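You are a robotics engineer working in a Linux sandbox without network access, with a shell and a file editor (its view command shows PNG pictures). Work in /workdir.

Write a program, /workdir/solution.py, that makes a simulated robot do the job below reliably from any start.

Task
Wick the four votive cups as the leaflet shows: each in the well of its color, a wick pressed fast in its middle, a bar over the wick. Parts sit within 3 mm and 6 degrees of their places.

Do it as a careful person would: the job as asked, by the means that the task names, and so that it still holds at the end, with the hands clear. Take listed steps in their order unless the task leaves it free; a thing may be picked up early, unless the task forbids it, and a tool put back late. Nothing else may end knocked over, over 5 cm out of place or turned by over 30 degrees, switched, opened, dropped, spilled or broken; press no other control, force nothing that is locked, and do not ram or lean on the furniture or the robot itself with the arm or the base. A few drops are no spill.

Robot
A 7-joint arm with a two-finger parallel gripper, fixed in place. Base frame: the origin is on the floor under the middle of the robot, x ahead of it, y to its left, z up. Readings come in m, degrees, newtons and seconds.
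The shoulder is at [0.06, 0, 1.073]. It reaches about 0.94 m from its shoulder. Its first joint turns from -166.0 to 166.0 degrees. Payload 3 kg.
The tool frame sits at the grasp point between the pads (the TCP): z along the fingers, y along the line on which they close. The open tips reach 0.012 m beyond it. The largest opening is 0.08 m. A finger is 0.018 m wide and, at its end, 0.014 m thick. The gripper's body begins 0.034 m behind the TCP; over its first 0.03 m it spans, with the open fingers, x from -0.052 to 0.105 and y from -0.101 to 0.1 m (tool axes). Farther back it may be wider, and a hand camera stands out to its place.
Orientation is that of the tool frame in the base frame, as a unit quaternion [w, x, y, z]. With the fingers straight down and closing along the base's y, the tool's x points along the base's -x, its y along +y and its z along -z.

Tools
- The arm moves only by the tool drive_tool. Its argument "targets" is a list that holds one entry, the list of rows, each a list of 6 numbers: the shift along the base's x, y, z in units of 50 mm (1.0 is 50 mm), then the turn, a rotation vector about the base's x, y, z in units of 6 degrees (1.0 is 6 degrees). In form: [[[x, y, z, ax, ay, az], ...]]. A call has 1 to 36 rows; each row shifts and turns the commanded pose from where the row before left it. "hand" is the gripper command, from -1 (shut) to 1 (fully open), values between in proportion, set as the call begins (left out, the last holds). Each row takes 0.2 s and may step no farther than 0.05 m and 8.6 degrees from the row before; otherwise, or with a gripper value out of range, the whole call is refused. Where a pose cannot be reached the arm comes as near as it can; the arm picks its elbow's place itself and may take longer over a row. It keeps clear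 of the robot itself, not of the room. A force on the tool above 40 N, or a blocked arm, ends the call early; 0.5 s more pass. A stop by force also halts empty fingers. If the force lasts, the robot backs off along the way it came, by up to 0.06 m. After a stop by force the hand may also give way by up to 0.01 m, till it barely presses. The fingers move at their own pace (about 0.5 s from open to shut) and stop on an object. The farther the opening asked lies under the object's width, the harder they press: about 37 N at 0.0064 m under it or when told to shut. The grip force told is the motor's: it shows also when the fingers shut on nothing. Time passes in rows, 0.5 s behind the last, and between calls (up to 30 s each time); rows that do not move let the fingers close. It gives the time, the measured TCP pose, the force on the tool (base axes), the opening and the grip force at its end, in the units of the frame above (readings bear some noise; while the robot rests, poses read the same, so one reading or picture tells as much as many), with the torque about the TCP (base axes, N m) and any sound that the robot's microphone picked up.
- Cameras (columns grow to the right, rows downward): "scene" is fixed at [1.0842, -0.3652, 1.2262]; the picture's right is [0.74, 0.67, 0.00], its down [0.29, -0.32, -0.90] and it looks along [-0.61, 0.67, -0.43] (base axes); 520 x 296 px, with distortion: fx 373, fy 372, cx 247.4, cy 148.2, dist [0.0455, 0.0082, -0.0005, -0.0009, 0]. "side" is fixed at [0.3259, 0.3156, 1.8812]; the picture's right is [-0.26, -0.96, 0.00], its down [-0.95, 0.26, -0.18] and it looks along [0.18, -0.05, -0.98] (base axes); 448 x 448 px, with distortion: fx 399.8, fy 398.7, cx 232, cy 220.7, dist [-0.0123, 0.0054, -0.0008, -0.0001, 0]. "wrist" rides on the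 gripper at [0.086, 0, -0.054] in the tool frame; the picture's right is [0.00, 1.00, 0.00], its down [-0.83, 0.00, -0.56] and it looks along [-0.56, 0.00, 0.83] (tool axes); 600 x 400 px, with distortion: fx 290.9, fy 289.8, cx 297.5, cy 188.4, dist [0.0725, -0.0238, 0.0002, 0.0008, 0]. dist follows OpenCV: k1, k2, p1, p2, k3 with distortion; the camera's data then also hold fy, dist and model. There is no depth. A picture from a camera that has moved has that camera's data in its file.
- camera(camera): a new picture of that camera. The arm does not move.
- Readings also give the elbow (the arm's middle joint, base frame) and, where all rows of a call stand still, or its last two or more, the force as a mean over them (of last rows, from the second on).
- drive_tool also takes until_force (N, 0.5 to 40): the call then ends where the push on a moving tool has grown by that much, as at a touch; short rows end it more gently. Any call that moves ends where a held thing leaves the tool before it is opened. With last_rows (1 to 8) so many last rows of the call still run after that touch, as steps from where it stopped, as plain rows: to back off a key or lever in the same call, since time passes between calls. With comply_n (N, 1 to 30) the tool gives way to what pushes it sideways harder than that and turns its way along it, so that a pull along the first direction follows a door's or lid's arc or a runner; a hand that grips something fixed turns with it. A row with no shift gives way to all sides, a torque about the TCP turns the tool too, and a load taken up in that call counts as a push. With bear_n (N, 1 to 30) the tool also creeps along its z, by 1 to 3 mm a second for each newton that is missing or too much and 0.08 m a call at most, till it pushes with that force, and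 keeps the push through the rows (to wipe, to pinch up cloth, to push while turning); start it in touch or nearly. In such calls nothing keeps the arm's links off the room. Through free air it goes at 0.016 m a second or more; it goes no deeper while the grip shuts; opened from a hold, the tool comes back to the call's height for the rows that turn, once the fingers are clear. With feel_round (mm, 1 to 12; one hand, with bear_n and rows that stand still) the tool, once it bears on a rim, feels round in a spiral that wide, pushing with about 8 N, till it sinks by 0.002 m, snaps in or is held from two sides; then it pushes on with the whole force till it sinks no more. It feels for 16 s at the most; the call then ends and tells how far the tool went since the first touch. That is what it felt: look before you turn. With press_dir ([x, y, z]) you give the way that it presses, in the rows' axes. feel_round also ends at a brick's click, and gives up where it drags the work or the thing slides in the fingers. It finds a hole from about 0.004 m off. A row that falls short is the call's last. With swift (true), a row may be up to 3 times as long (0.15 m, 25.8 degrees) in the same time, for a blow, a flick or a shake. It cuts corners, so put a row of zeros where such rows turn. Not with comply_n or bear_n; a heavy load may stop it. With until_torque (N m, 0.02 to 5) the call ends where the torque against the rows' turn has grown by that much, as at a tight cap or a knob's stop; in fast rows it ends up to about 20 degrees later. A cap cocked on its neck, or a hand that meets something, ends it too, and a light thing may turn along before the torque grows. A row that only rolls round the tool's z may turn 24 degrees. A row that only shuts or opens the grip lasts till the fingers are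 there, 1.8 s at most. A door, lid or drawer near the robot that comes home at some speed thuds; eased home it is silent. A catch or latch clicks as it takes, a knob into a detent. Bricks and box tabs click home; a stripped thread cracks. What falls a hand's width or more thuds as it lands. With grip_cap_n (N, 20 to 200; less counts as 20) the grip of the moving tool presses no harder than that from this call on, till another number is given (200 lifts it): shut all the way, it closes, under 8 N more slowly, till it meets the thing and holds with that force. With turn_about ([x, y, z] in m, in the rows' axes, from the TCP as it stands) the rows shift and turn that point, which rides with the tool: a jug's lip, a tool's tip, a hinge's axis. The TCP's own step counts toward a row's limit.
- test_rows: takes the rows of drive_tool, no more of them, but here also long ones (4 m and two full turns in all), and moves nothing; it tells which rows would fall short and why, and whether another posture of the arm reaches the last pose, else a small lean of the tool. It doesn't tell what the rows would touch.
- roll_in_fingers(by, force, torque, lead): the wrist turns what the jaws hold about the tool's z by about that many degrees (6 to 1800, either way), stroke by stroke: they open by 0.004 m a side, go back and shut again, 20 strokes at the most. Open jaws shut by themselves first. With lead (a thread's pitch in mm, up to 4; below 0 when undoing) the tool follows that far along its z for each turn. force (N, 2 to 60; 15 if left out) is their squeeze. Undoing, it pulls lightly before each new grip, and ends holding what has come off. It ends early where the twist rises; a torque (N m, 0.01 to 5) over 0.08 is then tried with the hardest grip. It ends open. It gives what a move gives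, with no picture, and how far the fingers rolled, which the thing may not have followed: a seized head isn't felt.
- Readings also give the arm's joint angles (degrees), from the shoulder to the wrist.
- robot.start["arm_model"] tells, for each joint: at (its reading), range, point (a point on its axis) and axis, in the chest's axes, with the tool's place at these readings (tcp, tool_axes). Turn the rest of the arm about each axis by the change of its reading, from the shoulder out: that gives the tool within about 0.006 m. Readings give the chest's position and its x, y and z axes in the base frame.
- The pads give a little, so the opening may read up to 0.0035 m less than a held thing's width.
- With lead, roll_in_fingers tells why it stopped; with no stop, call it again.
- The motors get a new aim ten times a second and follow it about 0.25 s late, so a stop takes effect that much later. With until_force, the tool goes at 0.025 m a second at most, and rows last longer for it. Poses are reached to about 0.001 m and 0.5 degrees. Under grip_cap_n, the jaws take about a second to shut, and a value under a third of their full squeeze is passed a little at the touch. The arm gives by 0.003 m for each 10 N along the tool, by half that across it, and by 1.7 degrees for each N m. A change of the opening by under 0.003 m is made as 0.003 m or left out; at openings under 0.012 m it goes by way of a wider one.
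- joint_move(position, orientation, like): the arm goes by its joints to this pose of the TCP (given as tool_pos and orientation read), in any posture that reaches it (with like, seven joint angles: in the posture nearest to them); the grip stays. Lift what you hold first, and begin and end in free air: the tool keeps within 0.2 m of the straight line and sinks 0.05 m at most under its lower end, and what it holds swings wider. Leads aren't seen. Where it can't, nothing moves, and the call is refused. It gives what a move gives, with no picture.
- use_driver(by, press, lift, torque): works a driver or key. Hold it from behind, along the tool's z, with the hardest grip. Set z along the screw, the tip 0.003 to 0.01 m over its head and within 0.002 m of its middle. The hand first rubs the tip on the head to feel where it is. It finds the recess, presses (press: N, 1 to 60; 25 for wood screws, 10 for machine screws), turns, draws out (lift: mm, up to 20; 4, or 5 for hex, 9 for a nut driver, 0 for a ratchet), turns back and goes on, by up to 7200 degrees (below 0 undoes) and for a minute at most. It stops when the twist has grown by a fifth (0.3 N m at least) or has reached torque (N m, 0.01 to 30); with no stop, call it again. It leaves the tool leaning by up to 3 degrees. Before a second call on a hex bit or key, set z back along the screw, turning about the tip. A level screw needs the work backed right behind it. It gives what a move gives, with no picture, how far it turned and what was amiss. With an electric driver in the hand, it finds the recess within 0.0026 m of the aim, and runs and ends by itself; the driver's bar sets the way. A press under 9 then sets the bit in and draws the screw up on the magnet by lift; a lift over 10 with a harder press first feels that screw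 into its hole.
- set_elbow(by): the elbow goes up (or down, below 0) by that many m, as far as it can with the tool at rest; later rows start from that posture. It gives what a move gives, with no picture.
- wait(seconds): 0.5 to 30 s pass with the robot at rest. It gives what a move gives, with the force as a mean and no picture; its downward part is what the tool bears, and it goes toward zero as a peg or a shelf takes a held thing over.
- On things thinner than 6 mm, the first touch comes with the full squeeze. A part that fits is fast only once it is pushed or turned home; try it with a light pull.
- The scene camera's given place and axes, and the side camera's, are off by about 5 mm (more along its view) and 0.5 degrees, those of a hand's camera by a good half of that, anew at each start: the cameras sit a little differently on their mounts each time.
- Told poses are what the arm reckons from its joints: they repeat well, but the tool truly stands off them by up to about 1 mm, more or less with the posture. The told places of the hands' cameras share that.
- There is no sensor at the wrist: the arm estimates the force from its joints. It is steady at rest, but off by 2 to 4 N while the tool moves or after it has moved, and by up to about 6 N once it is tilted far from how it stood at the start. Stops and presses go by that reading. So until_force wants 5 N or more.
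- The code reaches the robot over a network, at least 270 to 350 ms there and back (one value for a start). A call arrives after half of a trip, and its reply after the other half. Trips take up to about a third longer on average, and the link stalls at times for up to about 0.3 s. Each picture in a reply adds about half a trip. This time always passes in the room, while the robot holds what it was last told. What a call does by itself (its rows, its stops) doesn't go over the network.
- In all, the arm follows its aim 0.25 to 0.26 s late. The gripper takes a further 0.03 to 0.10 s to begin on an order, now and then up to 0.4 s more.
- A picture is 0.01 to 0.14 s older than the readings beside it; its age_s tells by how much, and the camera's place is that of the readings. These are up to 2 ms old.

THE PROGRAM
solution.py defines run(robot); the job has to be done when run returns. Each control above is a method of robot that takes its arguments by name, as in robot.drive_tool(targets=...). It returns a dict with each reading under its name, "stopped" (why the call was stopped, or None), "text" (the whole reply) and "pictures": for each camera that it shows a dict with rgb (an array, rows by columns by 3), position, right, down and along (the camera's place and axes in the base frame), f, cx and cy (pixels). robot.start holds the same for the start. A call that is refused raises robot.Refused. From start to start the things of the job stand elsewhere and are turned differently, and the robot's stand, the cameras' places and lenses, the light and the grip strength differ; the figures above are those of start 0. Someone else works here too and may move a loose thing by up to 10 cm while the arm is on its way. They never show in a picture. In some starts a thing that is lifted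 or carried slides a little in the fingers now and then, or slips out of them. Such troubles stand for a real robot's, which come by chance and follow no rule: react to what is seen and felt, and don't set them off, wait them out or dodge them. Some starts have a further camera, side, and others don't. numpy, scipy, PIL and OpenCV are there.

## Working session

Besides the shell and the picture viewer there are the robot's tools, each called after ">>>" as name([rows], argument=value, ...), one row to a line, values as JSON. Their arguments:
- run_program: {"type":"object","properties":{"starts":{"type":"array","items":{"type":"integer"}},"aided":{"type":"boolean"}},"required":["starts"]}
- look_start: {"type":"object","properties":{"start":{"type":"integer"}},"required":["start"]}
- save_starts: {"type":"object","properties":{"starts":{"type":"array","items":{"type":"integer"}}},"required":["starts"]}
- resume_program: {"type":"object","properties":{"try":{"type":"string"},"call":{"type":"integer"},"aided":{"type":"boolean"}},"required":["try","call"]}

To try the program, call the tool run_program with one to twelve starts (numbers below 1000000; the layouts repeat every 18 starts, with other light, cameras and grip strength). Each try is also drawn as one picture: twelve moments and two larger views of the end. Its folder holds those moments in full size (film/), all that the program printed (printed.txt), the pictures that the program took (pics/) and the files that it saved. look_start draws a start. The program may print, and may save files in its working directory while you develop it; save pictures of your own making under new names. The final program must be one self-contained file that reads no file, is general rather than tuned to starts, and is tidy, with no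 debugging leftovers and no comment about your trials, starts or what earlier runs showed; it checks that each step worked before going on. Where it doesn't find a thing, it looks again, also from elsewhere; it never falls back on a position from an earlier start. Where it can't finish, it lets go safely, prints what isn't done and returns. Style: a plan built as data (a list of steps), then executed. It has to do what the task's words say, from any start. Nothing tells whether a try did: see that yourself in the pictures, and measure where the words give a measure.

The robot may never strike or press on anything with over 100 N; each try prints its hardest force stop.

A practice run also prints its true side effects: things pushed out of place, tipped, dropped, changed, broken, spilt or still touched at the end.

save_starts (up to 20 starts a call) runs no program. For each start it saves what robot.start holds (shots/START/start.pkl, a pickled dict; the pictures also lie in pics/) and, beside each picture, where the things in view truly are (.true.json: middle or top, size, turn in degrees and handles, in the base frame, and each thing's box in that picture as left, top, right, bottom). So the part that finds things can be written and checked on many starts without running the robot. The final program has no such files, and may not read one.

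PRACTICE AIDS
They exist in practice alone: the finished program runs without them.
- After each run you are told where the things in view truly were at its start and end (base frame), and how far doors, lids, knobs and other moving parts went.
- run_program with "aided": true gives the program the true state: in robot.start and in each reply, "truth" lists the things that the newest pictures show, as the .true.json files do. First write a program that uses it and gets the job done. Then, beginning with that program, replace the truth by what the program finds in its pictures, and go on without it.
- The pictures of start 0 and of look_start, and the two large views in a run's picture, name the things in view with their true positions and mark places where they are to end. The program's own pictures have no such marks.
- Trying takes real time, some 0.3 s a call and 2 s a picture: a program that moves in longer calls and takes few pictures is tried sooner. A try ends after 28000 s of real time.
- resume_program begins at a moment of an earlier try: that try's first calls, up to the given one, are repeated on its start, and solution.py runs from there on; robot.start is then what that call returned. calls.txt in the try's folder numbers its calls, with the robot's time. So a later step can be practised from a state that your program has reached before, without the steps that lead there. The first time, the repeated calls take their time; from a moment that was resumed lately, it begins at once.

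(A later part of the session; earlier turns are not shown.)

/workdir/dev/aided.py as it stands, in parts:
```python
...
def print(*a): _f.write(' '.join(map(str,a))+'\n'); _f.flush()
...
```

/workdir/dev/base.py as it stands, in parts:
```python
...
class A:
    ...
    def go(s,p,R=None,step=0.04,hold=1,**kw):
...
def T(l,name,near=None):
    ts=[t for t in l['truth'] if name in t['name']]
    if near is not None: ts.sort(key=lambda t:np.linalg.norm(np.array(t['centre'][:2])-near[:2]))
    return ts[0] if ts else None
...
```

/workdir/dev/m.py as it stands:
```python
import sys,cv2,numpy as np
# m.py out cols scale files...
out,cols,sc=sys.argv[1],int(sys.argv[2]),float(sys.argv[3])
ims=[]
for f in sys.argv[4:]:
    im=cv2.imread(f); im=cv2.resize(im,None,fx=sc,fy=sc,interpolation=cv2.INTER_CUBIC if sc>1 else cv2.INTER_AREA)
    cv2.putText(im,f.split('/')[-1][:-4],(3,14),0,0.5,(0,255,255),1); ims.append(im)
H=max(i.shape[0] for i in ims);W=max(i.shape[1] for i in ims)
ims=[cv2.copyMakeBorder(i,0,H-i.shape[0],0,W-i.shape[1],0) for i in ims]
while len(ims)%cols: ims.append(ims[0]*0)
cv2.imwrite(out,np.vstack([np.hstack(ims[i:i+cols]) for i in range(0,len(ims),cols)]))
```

>>> resume_program(try="004_start3", call=32, aided=true)

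```text
start 3: the program ran to its end; ended at 159 s after 66 calls; force stops 0; side effects: vt wick1 is still touched; picture: runs/020_start3/film.png
truly, at the start (base frame, m): pouring plate middle [0.444, 0.598, 0.75], turned 124.0 degrees; white votive cup middle [0.101, 0.637, 0.766], turned -91.0 degrees; votive wick middle [0.569, 0.375, 0.777], turned 154.0 degrees; centering bar middle [0.429, 0.342, 0.747], turned -171.0 degrees; green votive cup middle [0.254, 0.508, 0.766], turned -152.0 degrees; votive wick middle [0.694, 0.447, 0.777], turned -36.0 degrees; centering bar middle [0.666, 0.337, 0.747], turned -168.0 degrees; blue votive cup middle [0.228, 0.752, 0.766], turned -94.0 degrees; votive wick middle [0.741, 0.241, 0.777], turned -167.0 degrees; centering bar middle [0.66, 0.198, 0.747], turned -142.0 degrees; red votive cup middle [0.356, 0.409, 0.766], turned -79.0 degrees; votive wick middle [0.815, 0.212, 0.777], turned -158.0 degrees; centering bar middle [0.793, 0.305, 0.747], turned 82.0 degrees; leaflet middle [0.609, 0.74, 0.873], turned -43.0 degrees
truly, at the end (base frame, m): pouring plate middle [0.444, 0.598, 0.75], turned 124.0 degrees; white votive cup middle [0.101, 0.637, 0.766], turned -91.0 degrees; votive wick middle [0.458, 0.555, 0.796], turned 154.0 degrees; centering bar middle [0.429, 0.342, 0.747], turned -171.0 degrees; green votive cup middle [0.458, 0.555, 0.778], turned -150.0 degrees; votive wick middle [0.694, 0.447, 0.777], turned -36.0 degrees; centering bar middle [0.666, 0.337, 0.747], turned -168.0 degrees; blue votive cup middle [0.228, 0.752, 0.766], turned -94.0 degrees; votive wick middle [0.741, 0.241, 0.777], turned -167.0 degrees; centering bar middle [0.66, 0.198, 0.747], turned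 -142.0 degrees; red votive cup middle [0.356, 0.409, 0.766], turned -79.0 degrees; votive wick middle [0.815, 0.212, 0.777], turned -158.0 degrees; centering bar middle [0.793, 0.305, 0.747], turned 82.0 degrees; leaflet middle [0.609, 0.74, 0.873], turned -43.0 degrees
touch [0.6, 0.6, 825.9] [-0.9, -0.2, 0.0] | push [0.1, 1.7, 825.2] [-2.0, 0.6, 4.9] | loose [0.458, 0.555, 0.801] 1 [0.458, 0.554, 0.778] 0
touch [0.3, 0.1, 825.5] [-1.9, -0.3, 0.5] | push [0.6, 0.6, 825.4] [-3.0, -2.2, 7.4] | STUCK [0.458, 0.554, 0.8] 1 [0.458, 0.555, 0.782] 1
side [1.7, -0.2, 825.8] [-0.8, -0.4, 1.1] | loose [0.458, 0.555, 0.8] 1 [0.458, 0.555, 0.778] 0
touch [0.2, 0.7, 825.6] [-1.9, 0.6, 1.9] | push [0.2, 1.5, 825.4] [-2.9, -0.8, 8.2] | loose [0.458, 0.555, 0.801] 1 [0.458, 0.555, 0.778] 0
touch [-0.1, 0.6, 825.5] [-0.6, 0.7, -0.2] | push [0.1, 1.1, 825.3] [-2.1, -1.1, 6.8] | STUCK [0.458, 0.555, 0.801] 1 [0.458, 0.555, 0.783] 1
side [-0.1, 2.2, 825.7] [-2.5, -0.5, -0.2] | loose [0.457, 0.555, 0.801] 1 [0.458, 0.556, 0.778] 0
touch [-0.1, 0.3, 825.5] [-0.8, 0.0, 0.4] | push [-0.1, 0.6, 825.4] [-2.5, -1.9, 7.2] | loose [0.458, 0.555, 0.8] 1 [0.458, 0.556, 0.778] 0
touch [0.4, -0.2, 825.7] [-1.1, 0.2, -0.7] | push [0.6, 0.2, 825.5] [-2.4, -1.7, 6.3] | loose [0.457, 0.554, 0.8] 1 [0.458, 0.555, 0.778] 0
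touch [0.1, 0.6, 825.3] [-1.5, 0.9, 1.3] | push [0.1, 0.9, 825.2] [-3.3, -1.9, 10.1] | loose [0.457, 0.555, 0.8] 1 [0.458, 0.555, 0.778] 0
```

```bash
cd /workdir; tail -n 30 runs/009_start3/printed.txt | cut -c1-150; grep -n "bear" -A8 runs/004_start3/solution.py | head -40; cat > dev/exp3.py <<'E'
def run(robot):
    a=A(robot); R=a.R; cup=a.p*[1,1,0]+[0,0.0005,0]
    def st(tag):
        l=a.last; print(tag,np.round((a.p-cup)*1000,1).tolist(),l['force'],[x for x in l['text'].split('\n') if 'heard' in x or 'went' in x] or '',end=' | ')
    def rel(d,n=1,hold=2,**kw):
        a.last=robot.drive_tool(targets=[[list(np.array(d)/n/0.05)+[0,0,0]]*n+[[0]*6]*hold],**kw); a.p=np.array(a.last['tool_pos'])
    def check():
        rel([0,0,0.005],3,1); st('up')
        l=robot.camera(camera='wrist'); c=T(l,'cup',a.p); ok=c['foot_top_z'][0]>0.7535; w=T(l,'wick',a.p); print('STUCK' if ok else 'loose',w['centre'],w['tilt'],c['centre'],c['tilt'])
        rel([0,0,-0.005],3,1)
        return ok
    for f in (10,15,20,25,30):
        a.go(cup+[0,0,0.845],R,step=0.01); a.go(cup+[0,0,0.833],R,step=0.01)
        rel([0,0,-0.025],13,0,until_force=6); st('touch'); z=a.p[2]
        rel([0,0,0],1,9,bear_n=f); st('bear%d'%f); rel([0,0,0],1,1); st('rest')
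        for k in range(12):
            if a.last['force'][2]<2.5: break
            rel([0,0,0.0005*a.last['force'][2]],2,1); st('unload')
        if not check(): continue
        for v in ([0,0,0],[0.002,0,0],[0,0.002,0],[-0.004,0,0],[0,-0.004,0]):
            v=np.array(v); rel(v,3,2); st('side'); rel(-v,3,1)
            if not check(): break
        else: return
E
cat dev/base.py dev/exp3.py > solution.py
```

```text
touch [0.4, 3.3, 825.4] [-1.6, 0.9, -0.3] 0.002 stopped in row 5: th []
  push 0.017 [1.7, 4.2, 825.1] [-5.2, -4.5, 28.9] 0.002  []
  lift [0.0, 3.1, 829.2] [-1.1, -0.9, 0.1] 0.002  []
   truth wick ([0.455, 0.556, 0.8], 154.0, 2, [0.762, 0.838])
   truth green ([0.457, 0.555, 0.778], -151.0, 0, [0.752, 0.804])
touch [0.4, 0.2, 825.4] [-0.9, 0.3, 0.1] 0.002 stopped in row 6: th []
  push 0.009 [0.6, 0.5, 825.1] [-2.5, -2.3, 15.3] 0.002  []
  lift [-0.9, -0.2, 829.0] [-1.8, -0.3, -0.3] 0.002  []
   truth wick ([0.456, 0.553, 0.8], 154.0, 3, [0.761, 0.838])
   truth green ([0.457, 0.554, 0.778], -152.0, 0, [0.752, 0.804])
touch [0.3, 0.5, 825.1] [-0.7, 0.3, -0.2] 0.002 stopped in row 5: th []
  push 0.011 [1.3, 1.0, 824.8] [-4.3, -4.0, 17.9] 0.002  []
  lift [0.4, -0.3, 828.5] [-0.6, -1.2, 0.7] 0.002  []
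   truth wick ([0.457, 0.553, 0.8], 154.0, 3, [0.761, 0.838])
   truth green ([0.457, 0.554, 0.778], -151.0, 0, [0.752, 0.804])
touch [0.4, 0.2, 825.2] [-1.6, 0.0, 1.2] 0.002 stopped in row 6: th []
  push 0.013 [1.6, 1.2, 824.5] [-5.4, -4.0, 22.1] 0.002  []
  lift [-0.4, 0.4, 828.2] [-1.3, 0.0, -0.6] 0.002  []
   truth wick ([0.456, 0.553, 0.799], 154.0, 3, [0.761, 0.837])
   truth green ([0.457, 0.554, 0.778], -151.0, 0, [0.752, 0.804])
touch [0.9, -0.3, 824.6] [-0.9, 1.3, 0.5] 0.002 stopped in row 6: th []
  push 0.015 [2.6, 0.8, 824.5] [-5.2, -4.0, 26.0] 0.002  []
  lift [0.2, -0.3, 828.2] [-0.2, 0.7, -0.3] 0.002  []
   truth wick ([0.456, 0.553, 0.8], 154.0, 4, [0.761, 0.838])
   truth green ([0.457, 0.554, 0.778], -152.0, 0, [0.752, 0.804])
touch [0.8, 0.7, 825.1] [-0.8, -0.3, 1.2] 0.002 stopped in row 5: th []
  push 0.017 [2.5, 1.3, 824.4] [-4.3, -5.2, 27.9] 0.002  []
  lift [-0.0, 0.1, 828.3] [-1.3, -0.3, -1.4] 0.002  []
   truth wick ([0.456, 0.553, 0.8], 154.0, 5, [0.761, 0.838])
   truth green ([0.457, 0.554, 0.778], -153.0, 0, [0.752, 0.804])
49:    l=robot.drive_tool(targets=[[[0]*6]*3],bear_n=10,feel_round=4); print(l['text']); a.p=np.array(l['tool_pos']); show('green')
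50-    a.go(a.p,hand=0.8,hold=4); show('green')
51-    a.go([well[0],well[1],0.92],R,step=0.02); l=show('green')
52-    cup=np.array(T(l,'green')['centre'])
53-    w=np.array([0.569,0.375,0])
54-    a.go([w[0],w[1],0.92],R,hand=-0.25); show('wick')
55-    a.go([w[0],w[1],0.84],R); show('wick')
56-    a.go([w[0],w[1],0.807],R,step=0.02); show('wick')
57-    a.go(a.p,hand=-1,grip_cap_n=200,hold=5); print(a.last['text']); show('wick')
--
65:    l=robot.drive_tool(targets=[[[0]*6]*5],bear_n=25); print(l['text']); a.p=np.array(l['tool_pos']); show('wick')
66-    a.go(a.p+[0,0,0.008],R,step=0.001,until_force=6); print(a.last['text']); show('wick')
67-    a.go(a.p,hand=-0.25,hold=4); show('wick')
68-    a.go(a.p+[0,0,0.06],R,step=0.02); show('wick')
```

>>> resume_program(try="004_start3", call=32, aided=true)

```text
start 3: the program ran to its end; ended at 144 s after 53 calls; force stops 0; side effects: vt wick1 is still touched; picture: runs/021_start3/film.png
truly, at the start (base frame, m): pouring plate middle [0.444, 0.598, 0.75], turned 124.0 degrees; white votive cup middle [0.101, 0.637, 0.766], turned -91.0 degrees; votive wick middle [0.569, 0.375, 0.777], turned 154.0 degrees; centering bar middle [0.429, 0.342, 0.747], turned -171.0 degrees; green votive cup middle [0.254, 0.508, 0.766], turned -152.0 degrees; votive wick middle [0.694, 0.447, 0.777], turned -36.0 degrees; centering bar middle [0.666, 0.337, 0.747], turned -168.0 degrees; blue votive cup middle [0.228, 0.752, 0.766], turned -94.0 degrees; votive wick middle [0.741, 0.241, 0.777], turned -167.0 degrees; centering bar middle [0.66, 0.198, 0.747], turned -142.0 degrees; red votive cup middle [0.356, 0.409, 0.766], turned -79.0 degrees; votive wick middle [0.815, 0.212, 0.777], turned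 -158.0 degrees; centering bar middle [0.793, 0.305, 0.747], turned 82.0 degrees; leaflet middle [0.609, 0.74, 0.873], turned -43.0 degrees
truly, at the end (base frame, m): pouring plate middle [0.444, 0.598, 0.75], turned 124.0 degrees; white votive cup middle [0.101, 0.637, 0.766], turned -91.0 degrees; votive wick middle [0.457, 0.553, 0.796], turned 154.0 degrees; centering bar middle [0.429, 0.342, 0.747], turned -171.0 degrees; green votive cup middle [0.457, 0.554, 0.778], turned -151.0 degrees; votive wick middle [0.694, 0.447, 0.777], turned -36.0 degrees; centering bar middle [0.666, 0.337, 0.747], turned -168.0 degrees; blue votive cup middle [0.228, 0.752, 0.766], turned -94.0 degrees; votive wick middle [0.741, 0.241, 0.777], turned -167.0 degrees; centering bar middle [0.66, 0.198, 0.747], turned -142.0 degrees; red votive cup middle [0.356, 0.409, 0.766], turned -79.0 degrees; votive wick middle [0.815, 0.212, 0.777], turned -158.0 degrees; centering bar middle [0.793, 0.305, 0.747], turned 82.0 degrees; leaflet middle [0.609, 0.74, 0.873], turned -43.0 degrees
touch [0.3, 0.6, 825.6] [-0.5, -0.7, 0.2]  | bear10 [1.2, 1.2, 825.4] [-2.4, -2.2, 10.1]  | rest [1.3, 1.3, 825.3] [-2.3, -2.0, 10.0]  | unload [0.5, 0.4, 825.7] [-1.1, -0.1, 1.5]  | up [0.1, 0.1, 829.4] [-1.6, 0.7, -1.0]  | loose [0.458, 0.555, 0.8] 1 [0.457, 0.554, 0.778] 0
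touch [-0.6, 0.6, 825.6] [-2.0, 0.6, 1.6]  | bear15 [-0.1, 1.1, 825.4] [-3.6, -1.5, 14.5]  | rest [0.0, 1.3, 825.4] [-3.4, -1.3, 14.1]  | unload [0.1, 0.6, 825.6] [-1.2, 2.1, 2.1]  | up [-0.5, -0.3, 828.6] [-0.5, 1.1, -0.1]  | loose [0.457, 0.554, 0.799] 1 [0.458, 0.554, 0.778] 0
touch [0.6, 0.4, 825.7] [-0.4, 0.9, 0.1]  | bear20 [0.9, 1.4, 825.3] [-3.9, -4.4, 20.7]  | rest [1.1, 1.5, 825.3] [-3.6, -4.3, 20.4]  | unload [0.3, 0.7, 825.5] [0.0, 0.2, 2.7]  | unload [0.1, 0.0, 825.5] [-1.4, -0.6, 1.7]  | up [-0.1, 0.0, 829.8] [-1.7, 0.4, -0.7]  | STUCK [0.457, 0.554, 0.8] 1 [0.457, 0.555, 0.782] 1
side [-0.1, 0.0, 825.9] [-1.6, -0.7, 0.3]  | up [-0.2, 0.2, 830.7] [-1.5, -0.5, 0.3]  | loose [0.457, 0.554, 0.801] 1 [0.457, 0.555, 0.778] 0
touch [0.4, 0.4, 825.9] [-2.0, -2.0, 0.4]  | bear25 [1.0, 1.5, 825.3] [-6.3, -8.8, 26.4]  | rest [1.1, 1.5, 825.3] [-6.0, -8.6, 25.9]  | unload [1.3, 0.8, 825.7] [-0.6, -0.3, 3.1]  | unload [0.9, 0.3, 825.7] [-0.4, 0.0, 1.9]  | up [1.0, -0.4, 829.7] [-0.6, -0.6, -0.6]  | loose [0.458, 0.554, 0.8] 1 [0.457, 0.555, 0.778] 0
touch [0.4, -0.3, 825.4] [-2.4, -0.7, 1.0]  | bear30 [1.7, 1.4, 825.0] [-5.8, -7.2, 30.2]  | rest [1.9, 1.5, 824.9] [-5.4, -6.7, 30.0]  | unload [1.2, 0.9, 825.1] [0.6, 0.4, 4.6]  | unload [0.6, 0.5, 825.2] [0.5, 1.0, 2.1]  | up [0.0, -0.4, 829.5] [0.0, -0.3, 0.2]  | loose [0.457, 0.553, 0.8] 2 [0.457, 0.554, 0.778] 0
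```

```bash
cd /workdir; ls runs/003_start3/pics/*wrist.png; python3 dev/m.py dev/a.png 3 1 $(ls runs/003_start3/pics/*wrist.png | sed -n '2,7p')
```

```text
runs/003_start3/pics/000_wrist.png
runs/003_start3/pics/002_wrist.png
runs/003_start3/pics/004_wrist.png
runs/003_start3/pics/007_wrist.png
runs/003_start3/pics/009_wrist.png
runs/003_start3/pics/012_wrist.png
runs/003_start3/pics/014_wrist.png
runs/003_start3/pics/017_wrist.png
runs/003_start3/pics/022_wrist.png
runs/003_start3/pics/024_wrist.png
runs/003_start3/pics/028_wrist.png
runs/003_start3/pics/030_wrist.png
runs/003_start3/pics/034_wrist.png
runs/003_start3/pics/036_wrist.png
runs/003_start3/pics/040_wrist.png
```

View /workdir/dev/a.png

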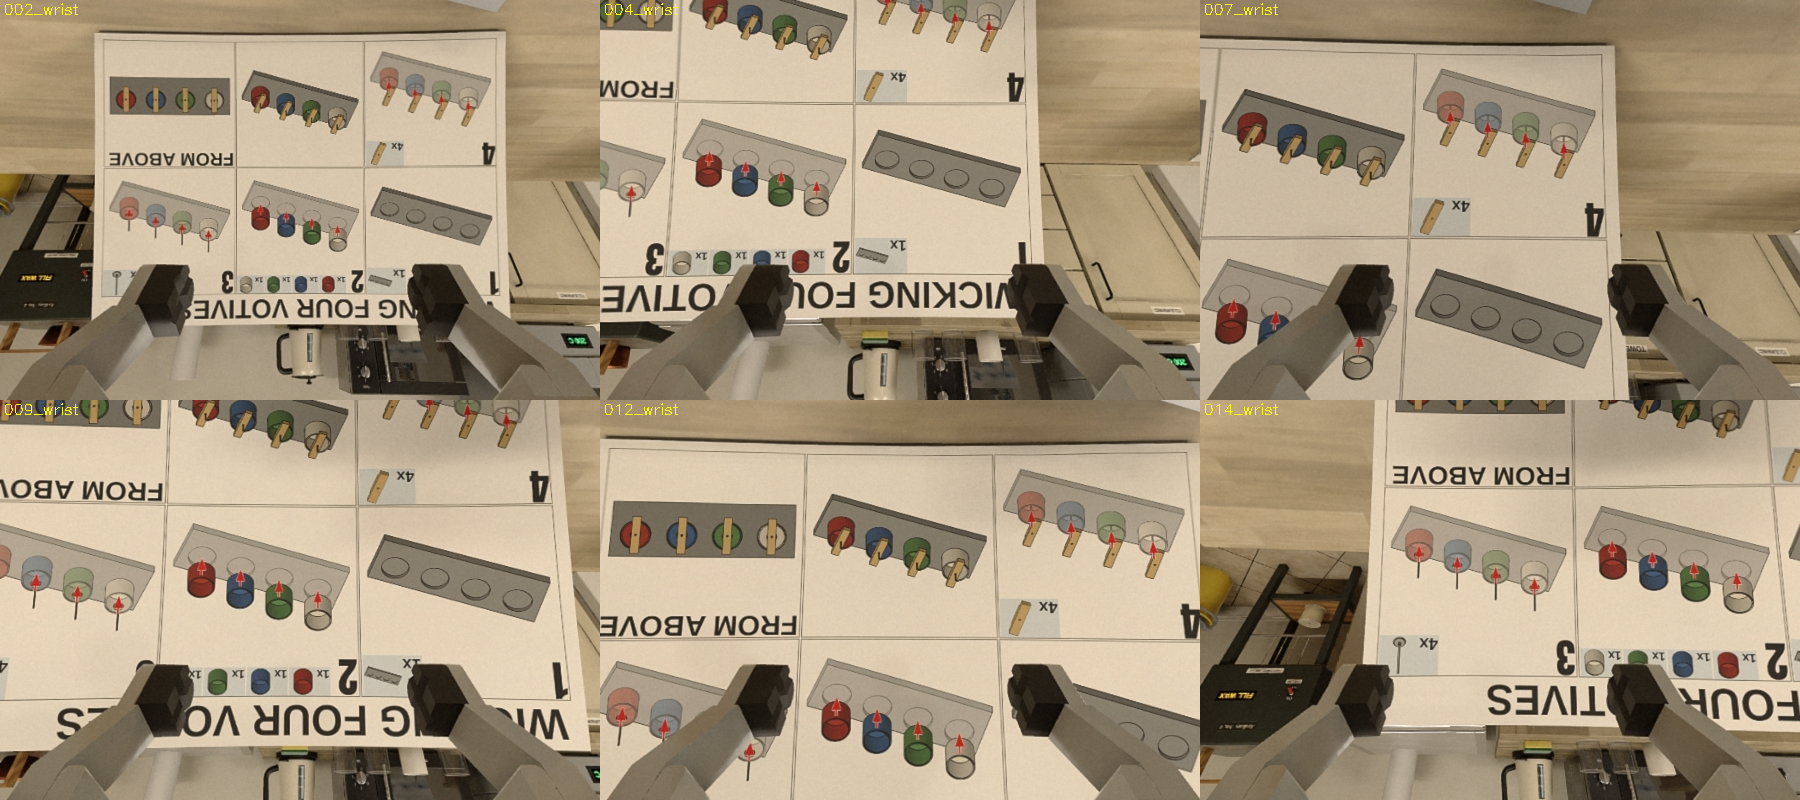

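```bash
cd /workdir; tail -n 32 runs/004_start3/printed.txt | cut -c1-200 | grep -v "^\(time\|orient\|moment\|opening\|grasp\|joint\|elbow\|chest\)"; cat > dev/exp3.py <<'E'
def run(robot):
    a=A(robot); R=a.R; cup=a.p*[1,1,0]+[0,0.0005,0]
    def st(tag):
        l=a.last; print(tag,np.round((a.p-cup)*1000,1).tolist(),l['force'],[x for x in l['text'].split('\n') if 'heard' in x or 'went' in x] or '',end=' | ')
    def rel(d,n=1,hold=2,turn=0,**kw):
        a.last=robot.drive_tool(targets=[[list(np.array(d)/n/0.05)+[0,0,turn/n/6]]*n+[[0]*6]*hold],**kw); a.p=np.array(a.last['tool_pos'])
    def see():
        l=robot.camera(camera='wrist'); c=T(l,'cup',a.p); w=T(l,'wick',a.p); print('wick',w['centre'],w['yaw'],w['tilt'],'cup',c['centre'],c['yaw'],c['tilt'])
    def twist():
        rel([0,0,0],4,1,turn=8); st('tw+'); see(); rel([0,0,0],4,1,turn=-8); st('tw-'); see()
    rel([0,0,-0.025],25,0,until_force=5); st('touch'); see(); twist()
    for d in (0.003,0.006,0.010):
        rel([0,0,-d],5,2); st('push'); rel([0,0,d],5,1); st('unload'); see(); twist()
    for k in range(6):
        rel([0,0,0.001],2,1); st('up'); see()
    twist()
E
cat dev/base.py dev/exp3.py > solution.py
```

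```text
tool_pos: [0.4589, 0.5554, 0.8249]
force: [-3.4, -4.7, 24.9]
mean force: [-3.36, -4.2, 23.01]
   truth {'name': 'votive wick', 'centre': [0.46, 0.555, 0.795], 'size': [0.02, 0.02, 0.075], 'yaw': 154.0, 'tilt': 1, 'foot_top_z': [0.758, 0.833]}
go [0.4589 0.5554 0.8329] -> [0.4583, 0.5543, 0.8249] [0.001, -0.292, 0.956, 0.001] F [1.0, -1.2, 2.7] open 0.002 41.7 stop stopped in row 2: the force on the tool changed by as much as was asked; the
tool_pos: [0.4583, 0.5543, 0.8249]
force: [1.0, -1.2, 2.7]
stopped in row 2: the force on the tool changed by as much as was asked; the commanded pose now lies on the row's line, as far along as the tool got
   truth {'name': 'votive wick', 'centre': [0.459, 0.554, 0.796], 'size': [0.02, 0.02, 0.075], 'yaw': 154.0, 'tilt': 1, 'foot_top_z': [0.758, 0.833]}
go [0.4583 0.5543 0.8249] -> [0.4583, 0.5544, 0.825] [0.001, -0.292, 0.956, 0.001] F [0.9, -1.2, 1.5] open 0.03 0.1 stop None t 79.3 []
   truth {'name': 'votive wick', 'centre': [0.457, 0.554, 0.796], 'size': [0.02, 0.02, 0.075], 'yaw': 154.0, 'tilt': 1, 'foot_top_z': [0.758, 0.833]}
go [0.4583 0.5544 0.885 ] -> [0.4582, 0.5539, 0.8846] [-0.003, -0.292, 0.956, -0.002] F [-1.4, 0.4, 0.1] open 0.03 0.0 stop None t 81.6 []
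   truth {'name': 'votive wick', 'centre': [0.457, 0.554, 0.796], 'size': [0.02, 0.02, 0.075], 'yaw': 154.0, 'tilt': 1, 'foot_top_z': [0.758, 0.833]}
```

>>> resume_program(try="004_start3", call=32, aided=true)

```text
start 3: the program ran to its end; ended at 114 s after 43 calls; force stops 0; side effects: vt wick1 is still touched; picture: runs/022_start3/film.png
truly, at the start (base frame, m): pouring plate middle [0.444, 0.598, 0.75], turned 124.0 degrees; white votive cup middle [0.101, 0.637, 0.766], turned -91.0 degrees; votive wick middle [0.569, 0.375, 0.777], turned 154.0 degrees; centering bar middle [0.429, 0.342, 0.747], turned -171.0 degrees; green votive cup middle [0.254, 0.508, 0.766], turned -152.0 degrees; votive wick middle [0.694, 0.447, 0.777], turned -36.0 degrees; centering bar middle [0.666, 0.337, 0.747], turned -168.0 degrees; blue votive cup middle [0.228, 0.752, 0.766], turned -94.0 degrees; votive wick middle [0.741, 0.241, 0.777], turned -167.0 degrees; centering bar middle [0.66, 0.198, 0.747], turned -142.0 degrees; red votive cup middle [0.356, 0.409, 0.766], turned -79.0 degrees; votive wick middle [0.815, 0.212, 0.777], turned -158.0 degrees; centering bar middle [0.793, 0.305, 0.747], turned 82.0 degrees; leaflet middle [0.609, 0.74, 0.873], turned -43.0 degrees
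truly, at the end (base frame, m): pouring plate middle [0.444, 0.598, 0.75], turned 124.0 degrees; white votive cup middle [0.101, 0.637, 0.766], turned -91.0 degrees; votive wick middle [0.458, 0.555, 0.851], turned 154.0 degrees; centering bar middle [0.429, 0.342, 0.747], turned -171.0 degrees; green votive cup middle [0.457, 0.554, 0.778], turned -150.0 degrees; votive wick middle [0.694, 0.447, 0.777], turned -36.0 degrees; centering bar middle [0.666, 0.337, 0.747], turned -168.0 degrees; blue votive cup middle [0.228, 0.752, 0.766], turned -94.0 degrees; votive wick middle [0.741, 0.241, 0.777], turned -167.0 degrees; centering bar middle [0.66, 0.198, 0.747], turned -142.0 degrees; red votive cup middle [0.356, 0.409, 0.766], turned -79.0 degrees; votive wick middle [0.815, 0.212, 0.777], turned -158.0 degrees; centering bar middle [0.793, 0.305, 0.747], turned 82.0 degrees; leaflet middle [0.609, 0.74, 0.873], turned -43.0 degrees
touch [0.5, -0.8, 874.9] [-0.7, -0.1, -0.2]  | wick [0.459, 0.554, 0.845] 154.0 0 cup [0.457, 0.554, 0.778] -150.0 0
tw+ [0.2, -1.0, 875.0] [-1.3, -0.3, 0.5]  | wick [0.458, 0.554, 0.845] 162.0 0 cup [0.457, 0.554, 0.778] -150.0 0
tw- [0.1, -0.5, 874.8] [-0.5, 1.7, -0.2]  | wick [0.458, 0.554, 0.845] 154.0 0 cup [0.457, 0.554, 0.778] -150.0 0
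push [0.2, -0.4, 872.3] [0.0, 0.9, 0.8]  | unload [0.2, -0.4, 874.5] [0.0, 0.7, 0.1]  | wick [0.458, 0.555, 0.844] 154.0 0 cup [0.457, 0.554, 0.778] -150.0 0
tw+ [0.1, -0.9, 874.4] [-1.5, -1.0, 0.7]  | wick [0.458, 0.554, 0.845] 162.0 0 cup [0.457, 0.554, 0.778] -150.0 0
tw- [0.7, -0.6, 874.8] [-1.0, 0.6, 0.6]  | wick [0.459, 0.554, 0.845] 154.0 0 cup [0.457, 0.554, 0.778] -150.0 0
push [0.7, -0.5, 868.9] [-0.7, 0.2, 0.0]  | unload [0.3, -0.7, 875.0] [-1.3, -0.3, -0.1]  | wick [0.459, 0.554, 0.845] 154.0 0 cup [0.457, 0.554, 0.778] -150.0 0
tw+ [-0.2, -0.2, 875.2] [-0.8, 0.3, -0.8]  | wick [0.458, 0.555, 0.845] 162.0 0 cup [0.457, 0.554, 0.778] -150.0 0
tw- [0.1, -0.5, 875.1] [-1.4, -0.1, -0.7]  | wick [0.458, 0.554, 0.845] 154.0 0 cup [0.457, 0.554, 0.778] -150.0 0
push [0.1, -0.5, 864.8] [-1.7, 0.2, 0.2]  | unload [0.2, -0.5, 874.8] [-1.7, 0.8, -0.2]  | wick [0.458, 0.554, 0.845] 154.0 0 cup [0.457, 0.554, 0.778] -150.0 0
tw+ [0.2, -0.4, 875.1] [-1.8, 0.7, 0.1]  | wick [0.459, 0.554, 0.845] 162.0 0 cup [0.457, 0.554, 0.778] -150.0 0
tw- [0.4, -0.6, 874.9] [-0.6, 1.3, -0.9]  | wick [0.459, 0.554, 0.845] 154.0 0 cup [0.457, 0.554, 0.778] -150.0 0
up [0.6, -0.8, 876.0] [-0.9, 0.9, -0.8]  | wick [0.459, 0.554, 0.846] 154.0 0 cup [0.457, 0.554, 0.778] -150.0 0
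up [0.4, -0.6, 876.9] [-1.3, 0.7, -0.3]  | wick [0.459, 0.554, 0.847] 154.0 0 cup [0.457, 0.554, 0.778] -150.0 0
up [0.6, -0.8, 877.8] [-1.8, 0.6, -0.7]  | wick [0.459, 0.554, 0.848] 154.0 0 cup [0.457, 0.554, 0.778] -150.0 0
up [0.7, -0.7, 878.9] [-1.0, 0.9, -0.7]  | wick [0.459, 0.554, 0.849] 154.0 0 cup [0.457, 0.554, 0.778] -150.0 0
up [0.7, -0.9, 879.9] [-1.1, 1.0, -0.1]  | wick [0.459, 0.554, 0.85] 154.0 0 cup [0.457, 0.554, 0.778] -150.0 0
up [0.5, -0.7, 881.1] [-1.0, 0.2, -0.7]  | wick [0.459, 0.554, 0.851] 154.0 0 cup [0.457, 0.554, 0.778] -150.0 0
tw+ [0.1, -0.3, 881.3] [-2.4, 0.4, -0.4]  | wick [0.458, 0.555, 0.851] 162.0 0 cup [0.457, 0.554, 0.778] -150.0 0
tw- [0.0, -0.5, 881.0] [-2.3, 0.7, 0.6]  | wick [0.458, 0.555, 0.851] 154.0 0 cup [0.457, 0.554, 0.778] -150.0 0
```

```bash
cd /workdir; sed -i 's/^    rel(\[0,0,-0.025\],25,0,until_force=5)/    a.go(cup+[0,0,0.833],R,step=0.01)\n    rel([0,0,-0.025],25,0,until_force=5)/' dev/exp3.py; cat dev/base.py dev/exp3.py > solution.py
```

```text
(no output)
```

>>> resume_program(try="004_start3", call=32, aided=true)

```text
start 3: the program ran to its end; ended at 114 s after 44 calls; force stops 0; side effects: vt wick1 is still touched; picture: runs/023_start3/film.png
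truly, at the start (base frame, m): pouring plate middle [0.444, 0.598, 0.75], turned 124.0 degrees; white votive cup middle [0.101, 0.637, 0.766], turned -91.0 degrees; votive wick middle [0.569, 0.375, 0.777], turned 154.0 degrees; centering bar middle [0.429, 0.342, 0.747], turned -171.0 degrees; green votive cup middle [0.254, 0.508, 0.766], turned -152.0 degrees; votive wick middle [0.694, 0.447, 0.777], turned -36.0 degrees; centering bar middle [0.666, 0.337, 0.747], turned -168.0 degrees; blue votive cup middle [0.228, 0.752, 0.766], turned -94.0 degrees; votive wick middle [0.741, 0.241, 0.777], turned -167.0 degrees; centering bar middle [0.66, 0.198, 0.747], turned -142.0 degrees; red votive cup middle [0.356, 0.409, 0.766], turned -79.0 degrees; votive wick middle [0.815, 0.212, 0.777], turned -158.0 degrees; centering bar middle [0.793, 0.305, 0.747], turned 82.0 degrees; leaflet middle [0.609, 0.74, 0.873], turned -43.0 degrees
truly, at the end (base frame, m): pouring plate middle [0.444, 0.598, 0.75], turned 124.0 degrees; white votive cup middle [0.101, 0.637, 0.766], turned -91.0 degrees; votive wick middle [0.458, 0.554, 0.802], turned 154.0 degrees; centering bar middle [0.429, 0.342, 0.747], turned -171.0 degrees; green votive cup middle [0.457, 0.556, 0.778], turned -153.0 degrees; votive wick middle [0.694, 0.447, 0.777], turned -36.0 degrees; centering bar middle [0.666, 0.337, 0.747], turned -168.0 degrees; blue votive cup middle [0.228, 0.752, 0.766], turned -94.0 degrees; votive wick middle [0.741, 0.241, 0.777], turned -167.0 degrees; centering bar middle [0.66, 0.198, 0.747], turned -142.0 degrees; red votive cup middle [0.356, 0.409, 0.766], turned -79.0 degrees; votive wick middle [0.815, 0.212, 0.777], turned -158.0 degrees; centering bar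 middle [0.793, 0.305, 0.747], turned 82.0 degrees; leaflet middle [0.609, 0.74, 0.873], turned -43.0 degrees
touch [0.0, 0.2, 825.7] [-1.3, -0.3, 0.1]  | wick [0.458, 0.555, 0.796] 154.0 0 cup [0.457, 0.554, 0.778] -150.0 0
tw+ [0.2, 0.1, 825.8] [-0.2, -0.4, -1.4]  | wick [0.458, 0.555, 0.796] 162.0 0 cup [0.457, 0.554, 0.778] -150.0 0
tw- [0.4, 0.0, 825.9] [-2.2, -0.5, 1.6]  | wick [0.459, 0.555, 0.796] 154.0 0 cup [0.457, 0.554, 0.778] -150.0 0
push [0.2, 0.5, 825.2] [-2.2, 0.2, 6.8]  | unload [0.5, -0.2, 825.5] [-1.5, -0.4, 1.4]  | wick [0.458, 0.554, 0.796] 154.0 0 cup [0.458, 0.554, 0.778] -150.0 0
tw+ [0.3, 0.2, 825.6] [-2.2, -0.8, -0.1]  | wick [0.458, 0.555, 0.796] 162.0 0 cup [0.458, 0.554, 0.778] -150.0 0
tw- [0.3, -0.3, 825.3] [-0.6, -0.6, -0.5]  | wick [0.458, 0.554, 0.796] 154.0 0 cup [0.458, 0.555, 0.778] -152.0 0
push [0.7, 0.3, 825.2] [-2.1, -2.9, 8.5]  | unload [-0.1, 0.4, 825.4] [-0.3, 0.9, -0.4]  | wick [0.458, 0.555, 0.796] 154.0 0 cup [0.458, 0.555, 0.778] -152.0 0
tw+ [0.3, 0.3, 825.5] [-1.0, 0.2, -0.7]  | wick [0.458, 0.555, 0.796] 162.0 0 cup [0.458, 0.555, 0.778] -152.0 0
tw- [0.7, -0.1, 825.2] [-0.7, -0.3, 0.3]  | wick [0.459, 0.554, 0.796] 154.0 0 cup [0.458, 0.555, 0.778] -153.0 0
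push [1.0, 0.7, 825.2] [-2.9, -5.0, 15.6]  | unload [-0.1, 0.5, 825.5] [-0.2, -0.1, 0.1]  | wick [0.458, 0.555, 0.796] 154.0 1 cup [0.457, 0.556, 0.778] -153.0 0
tw+ [0.4, 0.3, 825.6] [-1.0, -0.4, 0.6]  | wick [0.458, 0.555, 0.796] 162.0 1 cup [0.458, 0.556, 0.778] -153.0 0
tw- [0.1, -0.3, 825.5] [-1.3, 0.3, -0.1]  | wick [0.458, 0.554, 0.796] 154.0 1 cup [0.457, 0.556, 0.778] -153.0 0
up [0.4, -0.5, 826.3] [-1.4, 0.7, 0.1]  | wick [0.458, 0.554, 0.797] 154.0 1 cup [0.457, 0.556, 0.778] -153.0 0
up [0.2, -0.3, 827.3] [-0.9, 0.2, 0.5]  | wick [0.458, 0.554, 0.798] 154.0 1 cup [0.457, 0.556, 0.778] -153.0 0
up [0.2, -0.3, 828.2] [-1.0, 0.2, 0.1]  | wick [0.458, 0.554, 0.799] 154.0 1 cup [0.457, 0.556, 0.778] -153.0 0
up [0.4, -0.4, 829.4] [-1.2, -0.4, 1.4]  | wick [0.458, 0.554, 0.8] 154.0 1 cup [0.457, 0.556, 0.778] -153.0 0
up [0.2, -0.4, 830.3] [-0.7, -0.9, 0.4]  | wick [0.458, 0.554, 0.8] 154.0 1 cup [0.457, 0.556, 0.778] -153.0 0
up [0.2, -0.4, 831.1] [-1.3, -1.0, 0.1]  | wick [0.458, 0.554, 0.801] 154.0 1 cup [0.457, 0.556, 0.778] -153.0 0
tw+ [0.0, 0.4, 831.7] [-1.0, -0.5, -0.4]  | wick [0.458, 0.555, 0.802] 162.0 1 cup [0.457, 0.556, 0.778] -153.0 0
tw- [0.4, 0.0, 831.4] [-0.7, 0.9, 0.0]  | wick [0.458, 0.554, 0.802] 154.0 1 cup [0.457, 0.556, 0.778] -153.0 0
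```

```bash
cd /workdir; tail -n 9 runs/011_start3/calls.txt | cut -c1-220; sed -n '/^def run/,$p' runs/011_start3/solution.py; cat > dev/exp3.py <<'E'
def run(robot):
    a=A(robot); R=a.R; cup=a.p*[1,1,0]+[0,0.0005,0]
    def st(tag):
        l=a.last; print(tag,np.round((a.p-cup)*1000,1).tolist(),l['force'],[x for x in l['text'].split('\n') if 'heard' in x or 'went' in x] or '',end=' | ')
    def rel(d,n=1,hold=2,turn=0,**kw):
        a.last=robot.drive_tool(targets=[[list(np.array(d)/n/0.05)+[0,0,turn/n/6]]*n+[[0]*6]*hold],**kw); a.p=np.array(a.last['tool_pos'])
    def see():
        l=robot.camera(camera='wrist'); c=T(l,'cup',a.p); w=T(l,'wick',a.p); print('wick',w['centre'],w['yaw'],w['tilt'],'cup',c['centre'],c['yaw'],c['tilt'])
    see()
    robot.wait(seconds=5); see()
    rel([0,0,0],4,1,turn=8); st('tw+'); see(); rel([0,0,0],4,1,turn=-8); st('tw-'); see()
    rel([0,0,0.012],6,1); st('up'); see()
    for d in (0.003,0.006,0.012,0.025):
        a.last=robot.drive_tool(targets=[[[0,0,d/.05,0,0,0],[0]*6,[0,0,-d/.05,0,0,0],[0]*6]]); st('shake'); see()
    rel([0,0,0],2,1,turn=16); st('tw+'); see()
    a.last=robot.drive_tool(targets=[[[0,0,0.1,1,0,0]]*4+[[0]*6]]); st('tilt'); see()
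E
cat dev/base.py dev/exp3.py > solution.py
```

```text
32 57.8 s camera
33 60.4 s drive_tool
34 62.3 s drive_tool
35 64.4 s drive_tool
36 64.7 s camera
37 66.7 s drive_tool
38 68.5 s drive_tool
39 68.8 s camera
40 70.8 s drive_tool
def run(robot):
    a=A(robot); R=down(34)
    cup=np.array([0.457,0.5545,0]); ex=-R[:,0]; ey=R[:,1]
    def st(tag): l=a.last; print(tag,np.round((a.p-cup)@np.array([ex,ey,[0,0,1]]).T*1000,1).tolist(),l['force'],l['opening'],(l['stopped'] or '')[:20],[x for x in l['text'].split('\n') if 'heard' in x or 'went' in x])
    def rel(d,n=1,hold=2,**kw):
        a.last=robot.drive_tool(targets=[[list(np.array(d)/n/0.05)+[0,0,0]]*n+[[0]*6]*hold],**kw); a.p=np.array(a.last['tool_pos'])
    def lift():
        rel([0,0,0.004],3); st('  lift')
        l=show(a,'wick','green'); rel([0,0,-0.004],3)
        return T(l,'green')['foot_top_z'][0]>0.7535
    a.go(cup+[0,0,0.83],R,step=0.01)
    rel([0,0,-0.025],13,0,until_force=5); st('touch')
    for d,hold in PLAN:
        rel([0,0,-d],5,hold); st('  push %g %d'%(d,hold)); show(a,'wick')
        rel([0,0,d],3)
        if lift(): return
        if REL:
            rel([0,0,0],1,3,hand=-0.5); show(a,'wick'); rel([0,0,0],1,3,hand=-1)
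            if lift(): return
PLAN=[(0.001,1),(0.002,1),(0.004,1),(0.007,1),(0.004,10),(0.004,25)]; REL=False
```

>>> resume_program(try="011_start3", call=39, aided=true)

```text
start 3: the program ran to its end; ended at 97 s after 21 calls; force stops 0; side effects: vt wick1 is still touched; picture: runs/024_start3/film.png
truly, at the start (base frame, m): pouring plate middle [0.444, 0.598, 0.75], turned 124.0 degrees; white votive cup middle [0.101, 0.637, 0.766], turned -91.0 degrees; votive wick middle [0.569, 0.375, 0.777], turned 154.0 degrees; centering bar middle [0.429, 0.342, 0.747], turned -171.0 degrees; green votive cup middle [0.254, 0.508, 0.766], turned -152.0 degrees; votive wick middle [0.694, 0.447, 0.777], turned -36.0 degrees; centering bar middle [0.666, 0.337, 0.747], turned -168.0 degrees; blue votive cup middle [0.228, 0.752, 0.766], turned -94.0 degrees; votive wick middle [0.741, 0.241, 0.777], turned -167.0 degrees; centering bar middle [0.66, 0.198, 0.747], turned -142.0 degrees; red votive cup middle [0.356, 0.409, 0.766], turned -79.0 degrees; votive wick middle [0.815, 0.212, 0.777], turned -158.0 degrees; centering bar middle [0.793, 0.305, 0.747], turned 82.0 degrees; leaflet middle [0.609, 0.74, 0.873], turned -43.0 degrees
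truly, at the end (base frame, m): pouring plate middle [0.444, 0.598, 0.75], turned 124.0 degrees; white votive cup middle [0.101, 0.637, 0.766], turned -91.0 degrees; votive wick middle [0.459, 0.566, 0.834], turned 171.0 degrees; centering bar middle [0.429, 0.342, 0.747], turned -171.0 degrees; green votive cup middle [0.458, 0.56, 0.782], turned -147.0 degrees; votive wick middle [0.694, 0.447, 0.777], turned -36.0 degrees; centering bar middle [0.666, 0.337, 0.747], turned -168.0 degrees; blue votive cup middle [0.228, 0.752, 0.766], turned -94.0 degrees; votive wick middle [0.741, 0.241, 0.777], turned -167.0 degrees; centering bar middle [0.66, 0.198, 0.747], turned -142.0 degrees; red votive cup middle [0.356, 0.409, 0.766], turned -79.0 degrees; votive wick middle [0.815, 0.212, 0.777], turned -158.0 degrees; centering bar middle [0.793, 0.305, 0.747], turned 82.0 degrees; leaflet middle [0.609, 0.74, 0.873], turned -43.0 degrees
wick [0.458, 0.554, 0.799] 154.0 0 cup [0.457, 0.554, 0.782] -150.0 0
wick [0.458, 0.554, 0.799] 154.0 0 cup [0.457, 0.554, 0.782] -150.0 0
tw+ [-0.1, -0.2, 828.4] [-1.2, 0.2, -0.6]  | wick [0.458, 0.554, 0.798] 162.0 0 cup [0.457, 0.554, 0.781] -142.0 0
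tw- [0.5, -0.4, 829.1] [-0.7, 1.1, -0.3]  | wick [0.459, 0.554, 0.799] 154.0 0 cup [0.458, 0.554, 0.778] -147.0 0
up [-0.1, -0.3, 841.4] [-1.0, 0.2, 0.0]  | wick [0.458, 0.554, 0.812] 154.0 0 cup [0.458, 0.554, 0.778] -147.0 0
shake [-0.1, -0.3, 841.4] [-1.7, 0.4, -1.0]  | wick [0.458, 0.554, 0.812] 154.0 0 cup [0.458, 0.554, 0.778] -147.0 0
shake [-0.1, -0.3, 841.4] [-1.7, -0.7, 0.1]  | wick [0.458, 0.554, 0.811] 154.0 0 cup [0.458, 0.554, 0.778] -147.0 0
shake [-0.1, -0.3, 841.4] [-0.7, -0.2, 0.4]  | wick [0.458, 0.554, 0.811] 154.0 0 cup [0.458, 0.554, 0.778] -147.0 0
shake [-0.1, -0.3, 841.4] [-0.9, -0.4, 0.6]  | wick [0.459, 0.554, 0.811] 154.0 0 cup [0.458, 0.554, 0.778] -147.0 0
tw+ [0.2, -0.4, 841.6] [-1.1, 0.3, -0.1]  | wick [0.458, 0.554, 0.811] 170.0 0 cup [0.458, 0.554, 0.778] -147.0 0
tilt [0.2, -0.4, 841.6] [-1.3, -1.7, 1.0]  | wick [0.458, 0.566, 0.834] 171.0 24 cup [0.458, 0.56, 0.783] -147.0 11
```

```bash
cd /workdir; cat > dev/exp3.py <<'E'
def run(robot):
    a=A(robot); R=a.R; cup=a.p*[1,1,0]+[-0.0005,0.0005,0]
    def st(tag):
        l=a.last; print(tag,np.round((a.p-cup)*1000,1).tolist(),l['force'],[x for x in l['text'].split('\n') if 'heard' in x or 'went' in x] or '',end=' | ')
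    def rel(d,n=1,hold=2,turn=0,**kw):
        a.last=robot.drive_tool(targets=[[list(np.array(d)/n/0.05)+[0,0,turn/n/6]]*n+[[0]*6]*hold],**kw); a.p=np.array(a.last['tool_pos'])
    def see():
        l=robot.camera(camera='wrist'); c=T(l,'cup',a.p); w=T(l,'wick',a.p); print('wick',w['centre'],w['foot_top_z'],w['tilt'],'cup',c['centre'],c['yaw'],c['tilt'])
    a.go(cup+[0,0,0.84],R,step=0.01); a.go(cup+[0,0,0.8295],R,step=0.002); st('above'); see()
    rel([0,0,0],1,3,hand=-0.6); st('let go'); see(); robot.wait(seconds=3); see()
    rel([0,0,0],1,3,hand=-1); st('shut'); see()
    for k in range(10):
        rel([0,0,-0.0006],1,3); st('down'); see()
    for k in range(12):
        rel([0,0,0.0008],1,3); st('up'); see()
E
cat dev/base.py dev/exp3.py > solution.py
```

```text
(no output)
```

>>> resume_program(try="004_start3", call=32, aided=true)

```text
start 3: the program ran to its end; ended at 119 s after 53 calls; force stops 0; side effects: vt wick1 is still touched; picture: runs/025_start3/film.png
truly, at the start (base frame, m): pouring plate middle [0.444, 0.598, 0.75], turned 124.0 degrees; white votive cup middle [0.101, 0.637, 0.766], turned -91.0 degrees; votive wick middle [0.569, 0.375, 0.777], turned 154.0 degrees; centering bar middle [0.429, 0.342, 0.747], turned -171.0 degrees; green votive cup middle [0.254, 0.508, 0.766], turned -152.0 degrees; votive wick middle [0.694, 0.447, 0.777], turned -36.0 degrees; centering bar middle [0.666, 0.337, 0.747], turned -168.0 degrees; blue votive cup middle [0.228, 0.752, 0.766], turned -94.0 degrees; votive wick middle [0.741, 0.241, 0.777], turned -167.0 degrees; centering bar middle [0.66, 0.198, 0.747], turned -142.0 degrees; red votive cup middle [0.356, 0.409, 0.766], turned -79.0 degrees; votive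 wick middle [0.815, 0.212, 0.777], turned -158.0 degrees; centering bar middle [0.793, 0.305, 0.747], turned 82.0 degrees; leaflet middle [0.609, 0.74, 0.873], turned -43.0 degrees
truly, at the end (base frame, m): pouring plate middle [0.444, 0.598, 0.75], turned 124.0 degrees; white votive cup middle [0.101, 0.637, 0.766], turned -91.0 degrees; votive wick middle [0.458, 0.555, 0.798], turned 154.0 degrees; centering bar middle [0.429, 0.342, 0.747], turned -171.0 degrees; green votive cup middle [0.457, 0.555, 0.778], turned -150.0 degrees; votive wick middle [0.694, 0.447, 0.777], turned -36.0 degrees; centering bar middle [0.666, 0.337, 0.747], turned -168.0 degrees; blue votive cup middle [0.228, 0.752, 0.766], turned -94.0 degrees; votive wick middle [0.741, 0.241, 0.777], turned -167.0 degrees; centering bar middle [0.66, 0.198, 0.747], turned -142.0 degrees; red votive cup middle [0.356, 0.409, 0.766], turned -79.0 degrees; votive wick middle [0.815, 0.212, 0.777], turned -158.0 degrees; centering bar middle [0.793, 0.305, 0.747], turned 82.0 degrees; leaflet middle [0.609, 0.74, 0.873], turned -43.0 degrees
, 0.795] [0.758, 0.833] 0 cup [0.457, 0.554, 0.778] -150.0 0
down [0.6, -0.1, 829.3] [-1.6, -0.9, 5.5]  | wick [0.458, 0.555, 0.795] [0.758, 0.833] 0 cup [0.457, 0.554, 0.778] -150.0 0
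down [0.7, 0.0, 829.3] [-1.9, -1.6, 7.2]  | wick [0.458, 0.555, 0.795] [0.758, 0.833] 0 cup [0.457, 0.554, 0.778] -150.0 0
down [0.7, 0.1, 829.3] [-1.9, -1.4, 7.2]  | wick [0.458, 0.555, 0.795] [0.758, 0.833] 0 cup [0.457, 0.555, 0.778] -150.0 0
down [0.6, 0.2, 829.3] [-0.6, -1.8, 8.6]  | wick [0.458, 0.555, 0.795] [0.758, 0.833] 0 cup [0.457, 0.555, 0.778] -150.0 0
down [0.5, 0.3, 829.3] [-0.9, -1.7, 8.6]  | wick [0.458, 0.555, 0.795] [0.758, 0.833] 0 cup [0.457, 0.555, 0.778] -150.0 0
down [0.8, 0.6, 829.3] [-2.5, -2.9, 10.8]  | wick [0.458, 0.555, 0.795] [0.758, 0.833] 0 cup [0.457, 0.555, 0.778] -150.0 0
down [0.7, 0.5, 829.3] [-1.1, -1.2, 12.0]  | wick [0.458, 0.555, 0.795] [0.758, 0.833] 0 cup [0.457, 0.555, 0.778] -150.0 0
down [0.7, 0.5, 829.3] [-1.0, -1.2, 11.7]  | wick [0.458, 0.555, 0.795] [0.758, 0.833] 0 cup [0.457, 0.555, 0.778] -150.0 0
up [0.7, 0.6, 829.3] [-1.1, -1.0, 11.9]  | wick [0.458, 0.555, 0.795] [0.758, 0.833] 0 cup [0.457, 0.555, 0.778] -150.0 0
up [0.7, 0.5, 829.3] [-0.4, -0.3, 10.0]  | wick [0.458, 0.555, 0.795] [0.758, 0.833] 0 cup [0.457, 0.555, 0.778] -150.0 0
up [0.7, 0.5, 829.3] [-0.1, 0.2, 8.1]  | wick [0.458, 0.555, 0.795] [0.758, 0.833] 0 cup [0.457, 0.555, 0.778] -150.0 0
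up [0.6, 0.7, 829.3] [0.3, -1.2, 6.9]  | wick [0.458, 0.555, 0.795] [0.758, 0.833] 0 cup [0.457, 0.555, 0.778] -150.0 0
up [0.4, 0.4, 829.3] [-1.0, -0.8, 4.9]  | wick [0.458, 0.555, 0.795] [0.758, 0.833] 0 cup [0.457, 0.555, 0.778] -150.0 0
up [0.5, 0.4, 829.3] [-0.9, -0.9, 4.9]  | wick [0.458, 0.555, 0.795] [0.758, 0.833] 0 cup [0.457, 0.555, 0.778] -150.0 0
up [0.5, 0.4, 829.3] [-0.9, -0.7, 3.4]  | wick [0.458, 0.555, 0.795] [0.758, 0.833] 0 cup [0.457, 0.555, 0.778] -150.0 0
up [0.5, 0.4, 829.3] [-0.7, -0.5, 0.8]  | wick [0.458, 0.555, 0.796] [0.758, 0.833] 0 cup [0.457, 0.555, 0.778] -150.0 0
up [0.6, 0.4, 830.3] [-1.1, -0.6, -0.4]  | wick [0.458, 0.555, 0.796] [0.759, 0.834] 0 cup [0.457, 0.555, 0.778] -150.0 0
up [0.3, 0.4, 831.1] [-1.1, -0.9, 0.4]  | wick [0.458, 0.555, 0.797] [0.76, 0.835] 0 cup [0.457, 0.555, 0.778] -150.0 0
up [0.3, 0.4, 831.1] [-1.0, -0.6, 0.3]  | wick [0.458, 0.555, 0.797] [0.76, 0.835] 0 cup [0.457, 0.555, 0.778] -150.0 0
up [0.3, 0.4, 832.3] [-1.3, -1.1, 0.4]  | wick [0.458, 0.555, 0.798] [0.761, 0.836] 0 cup [0.457, 0.555, 0.778] -150.0 0
```

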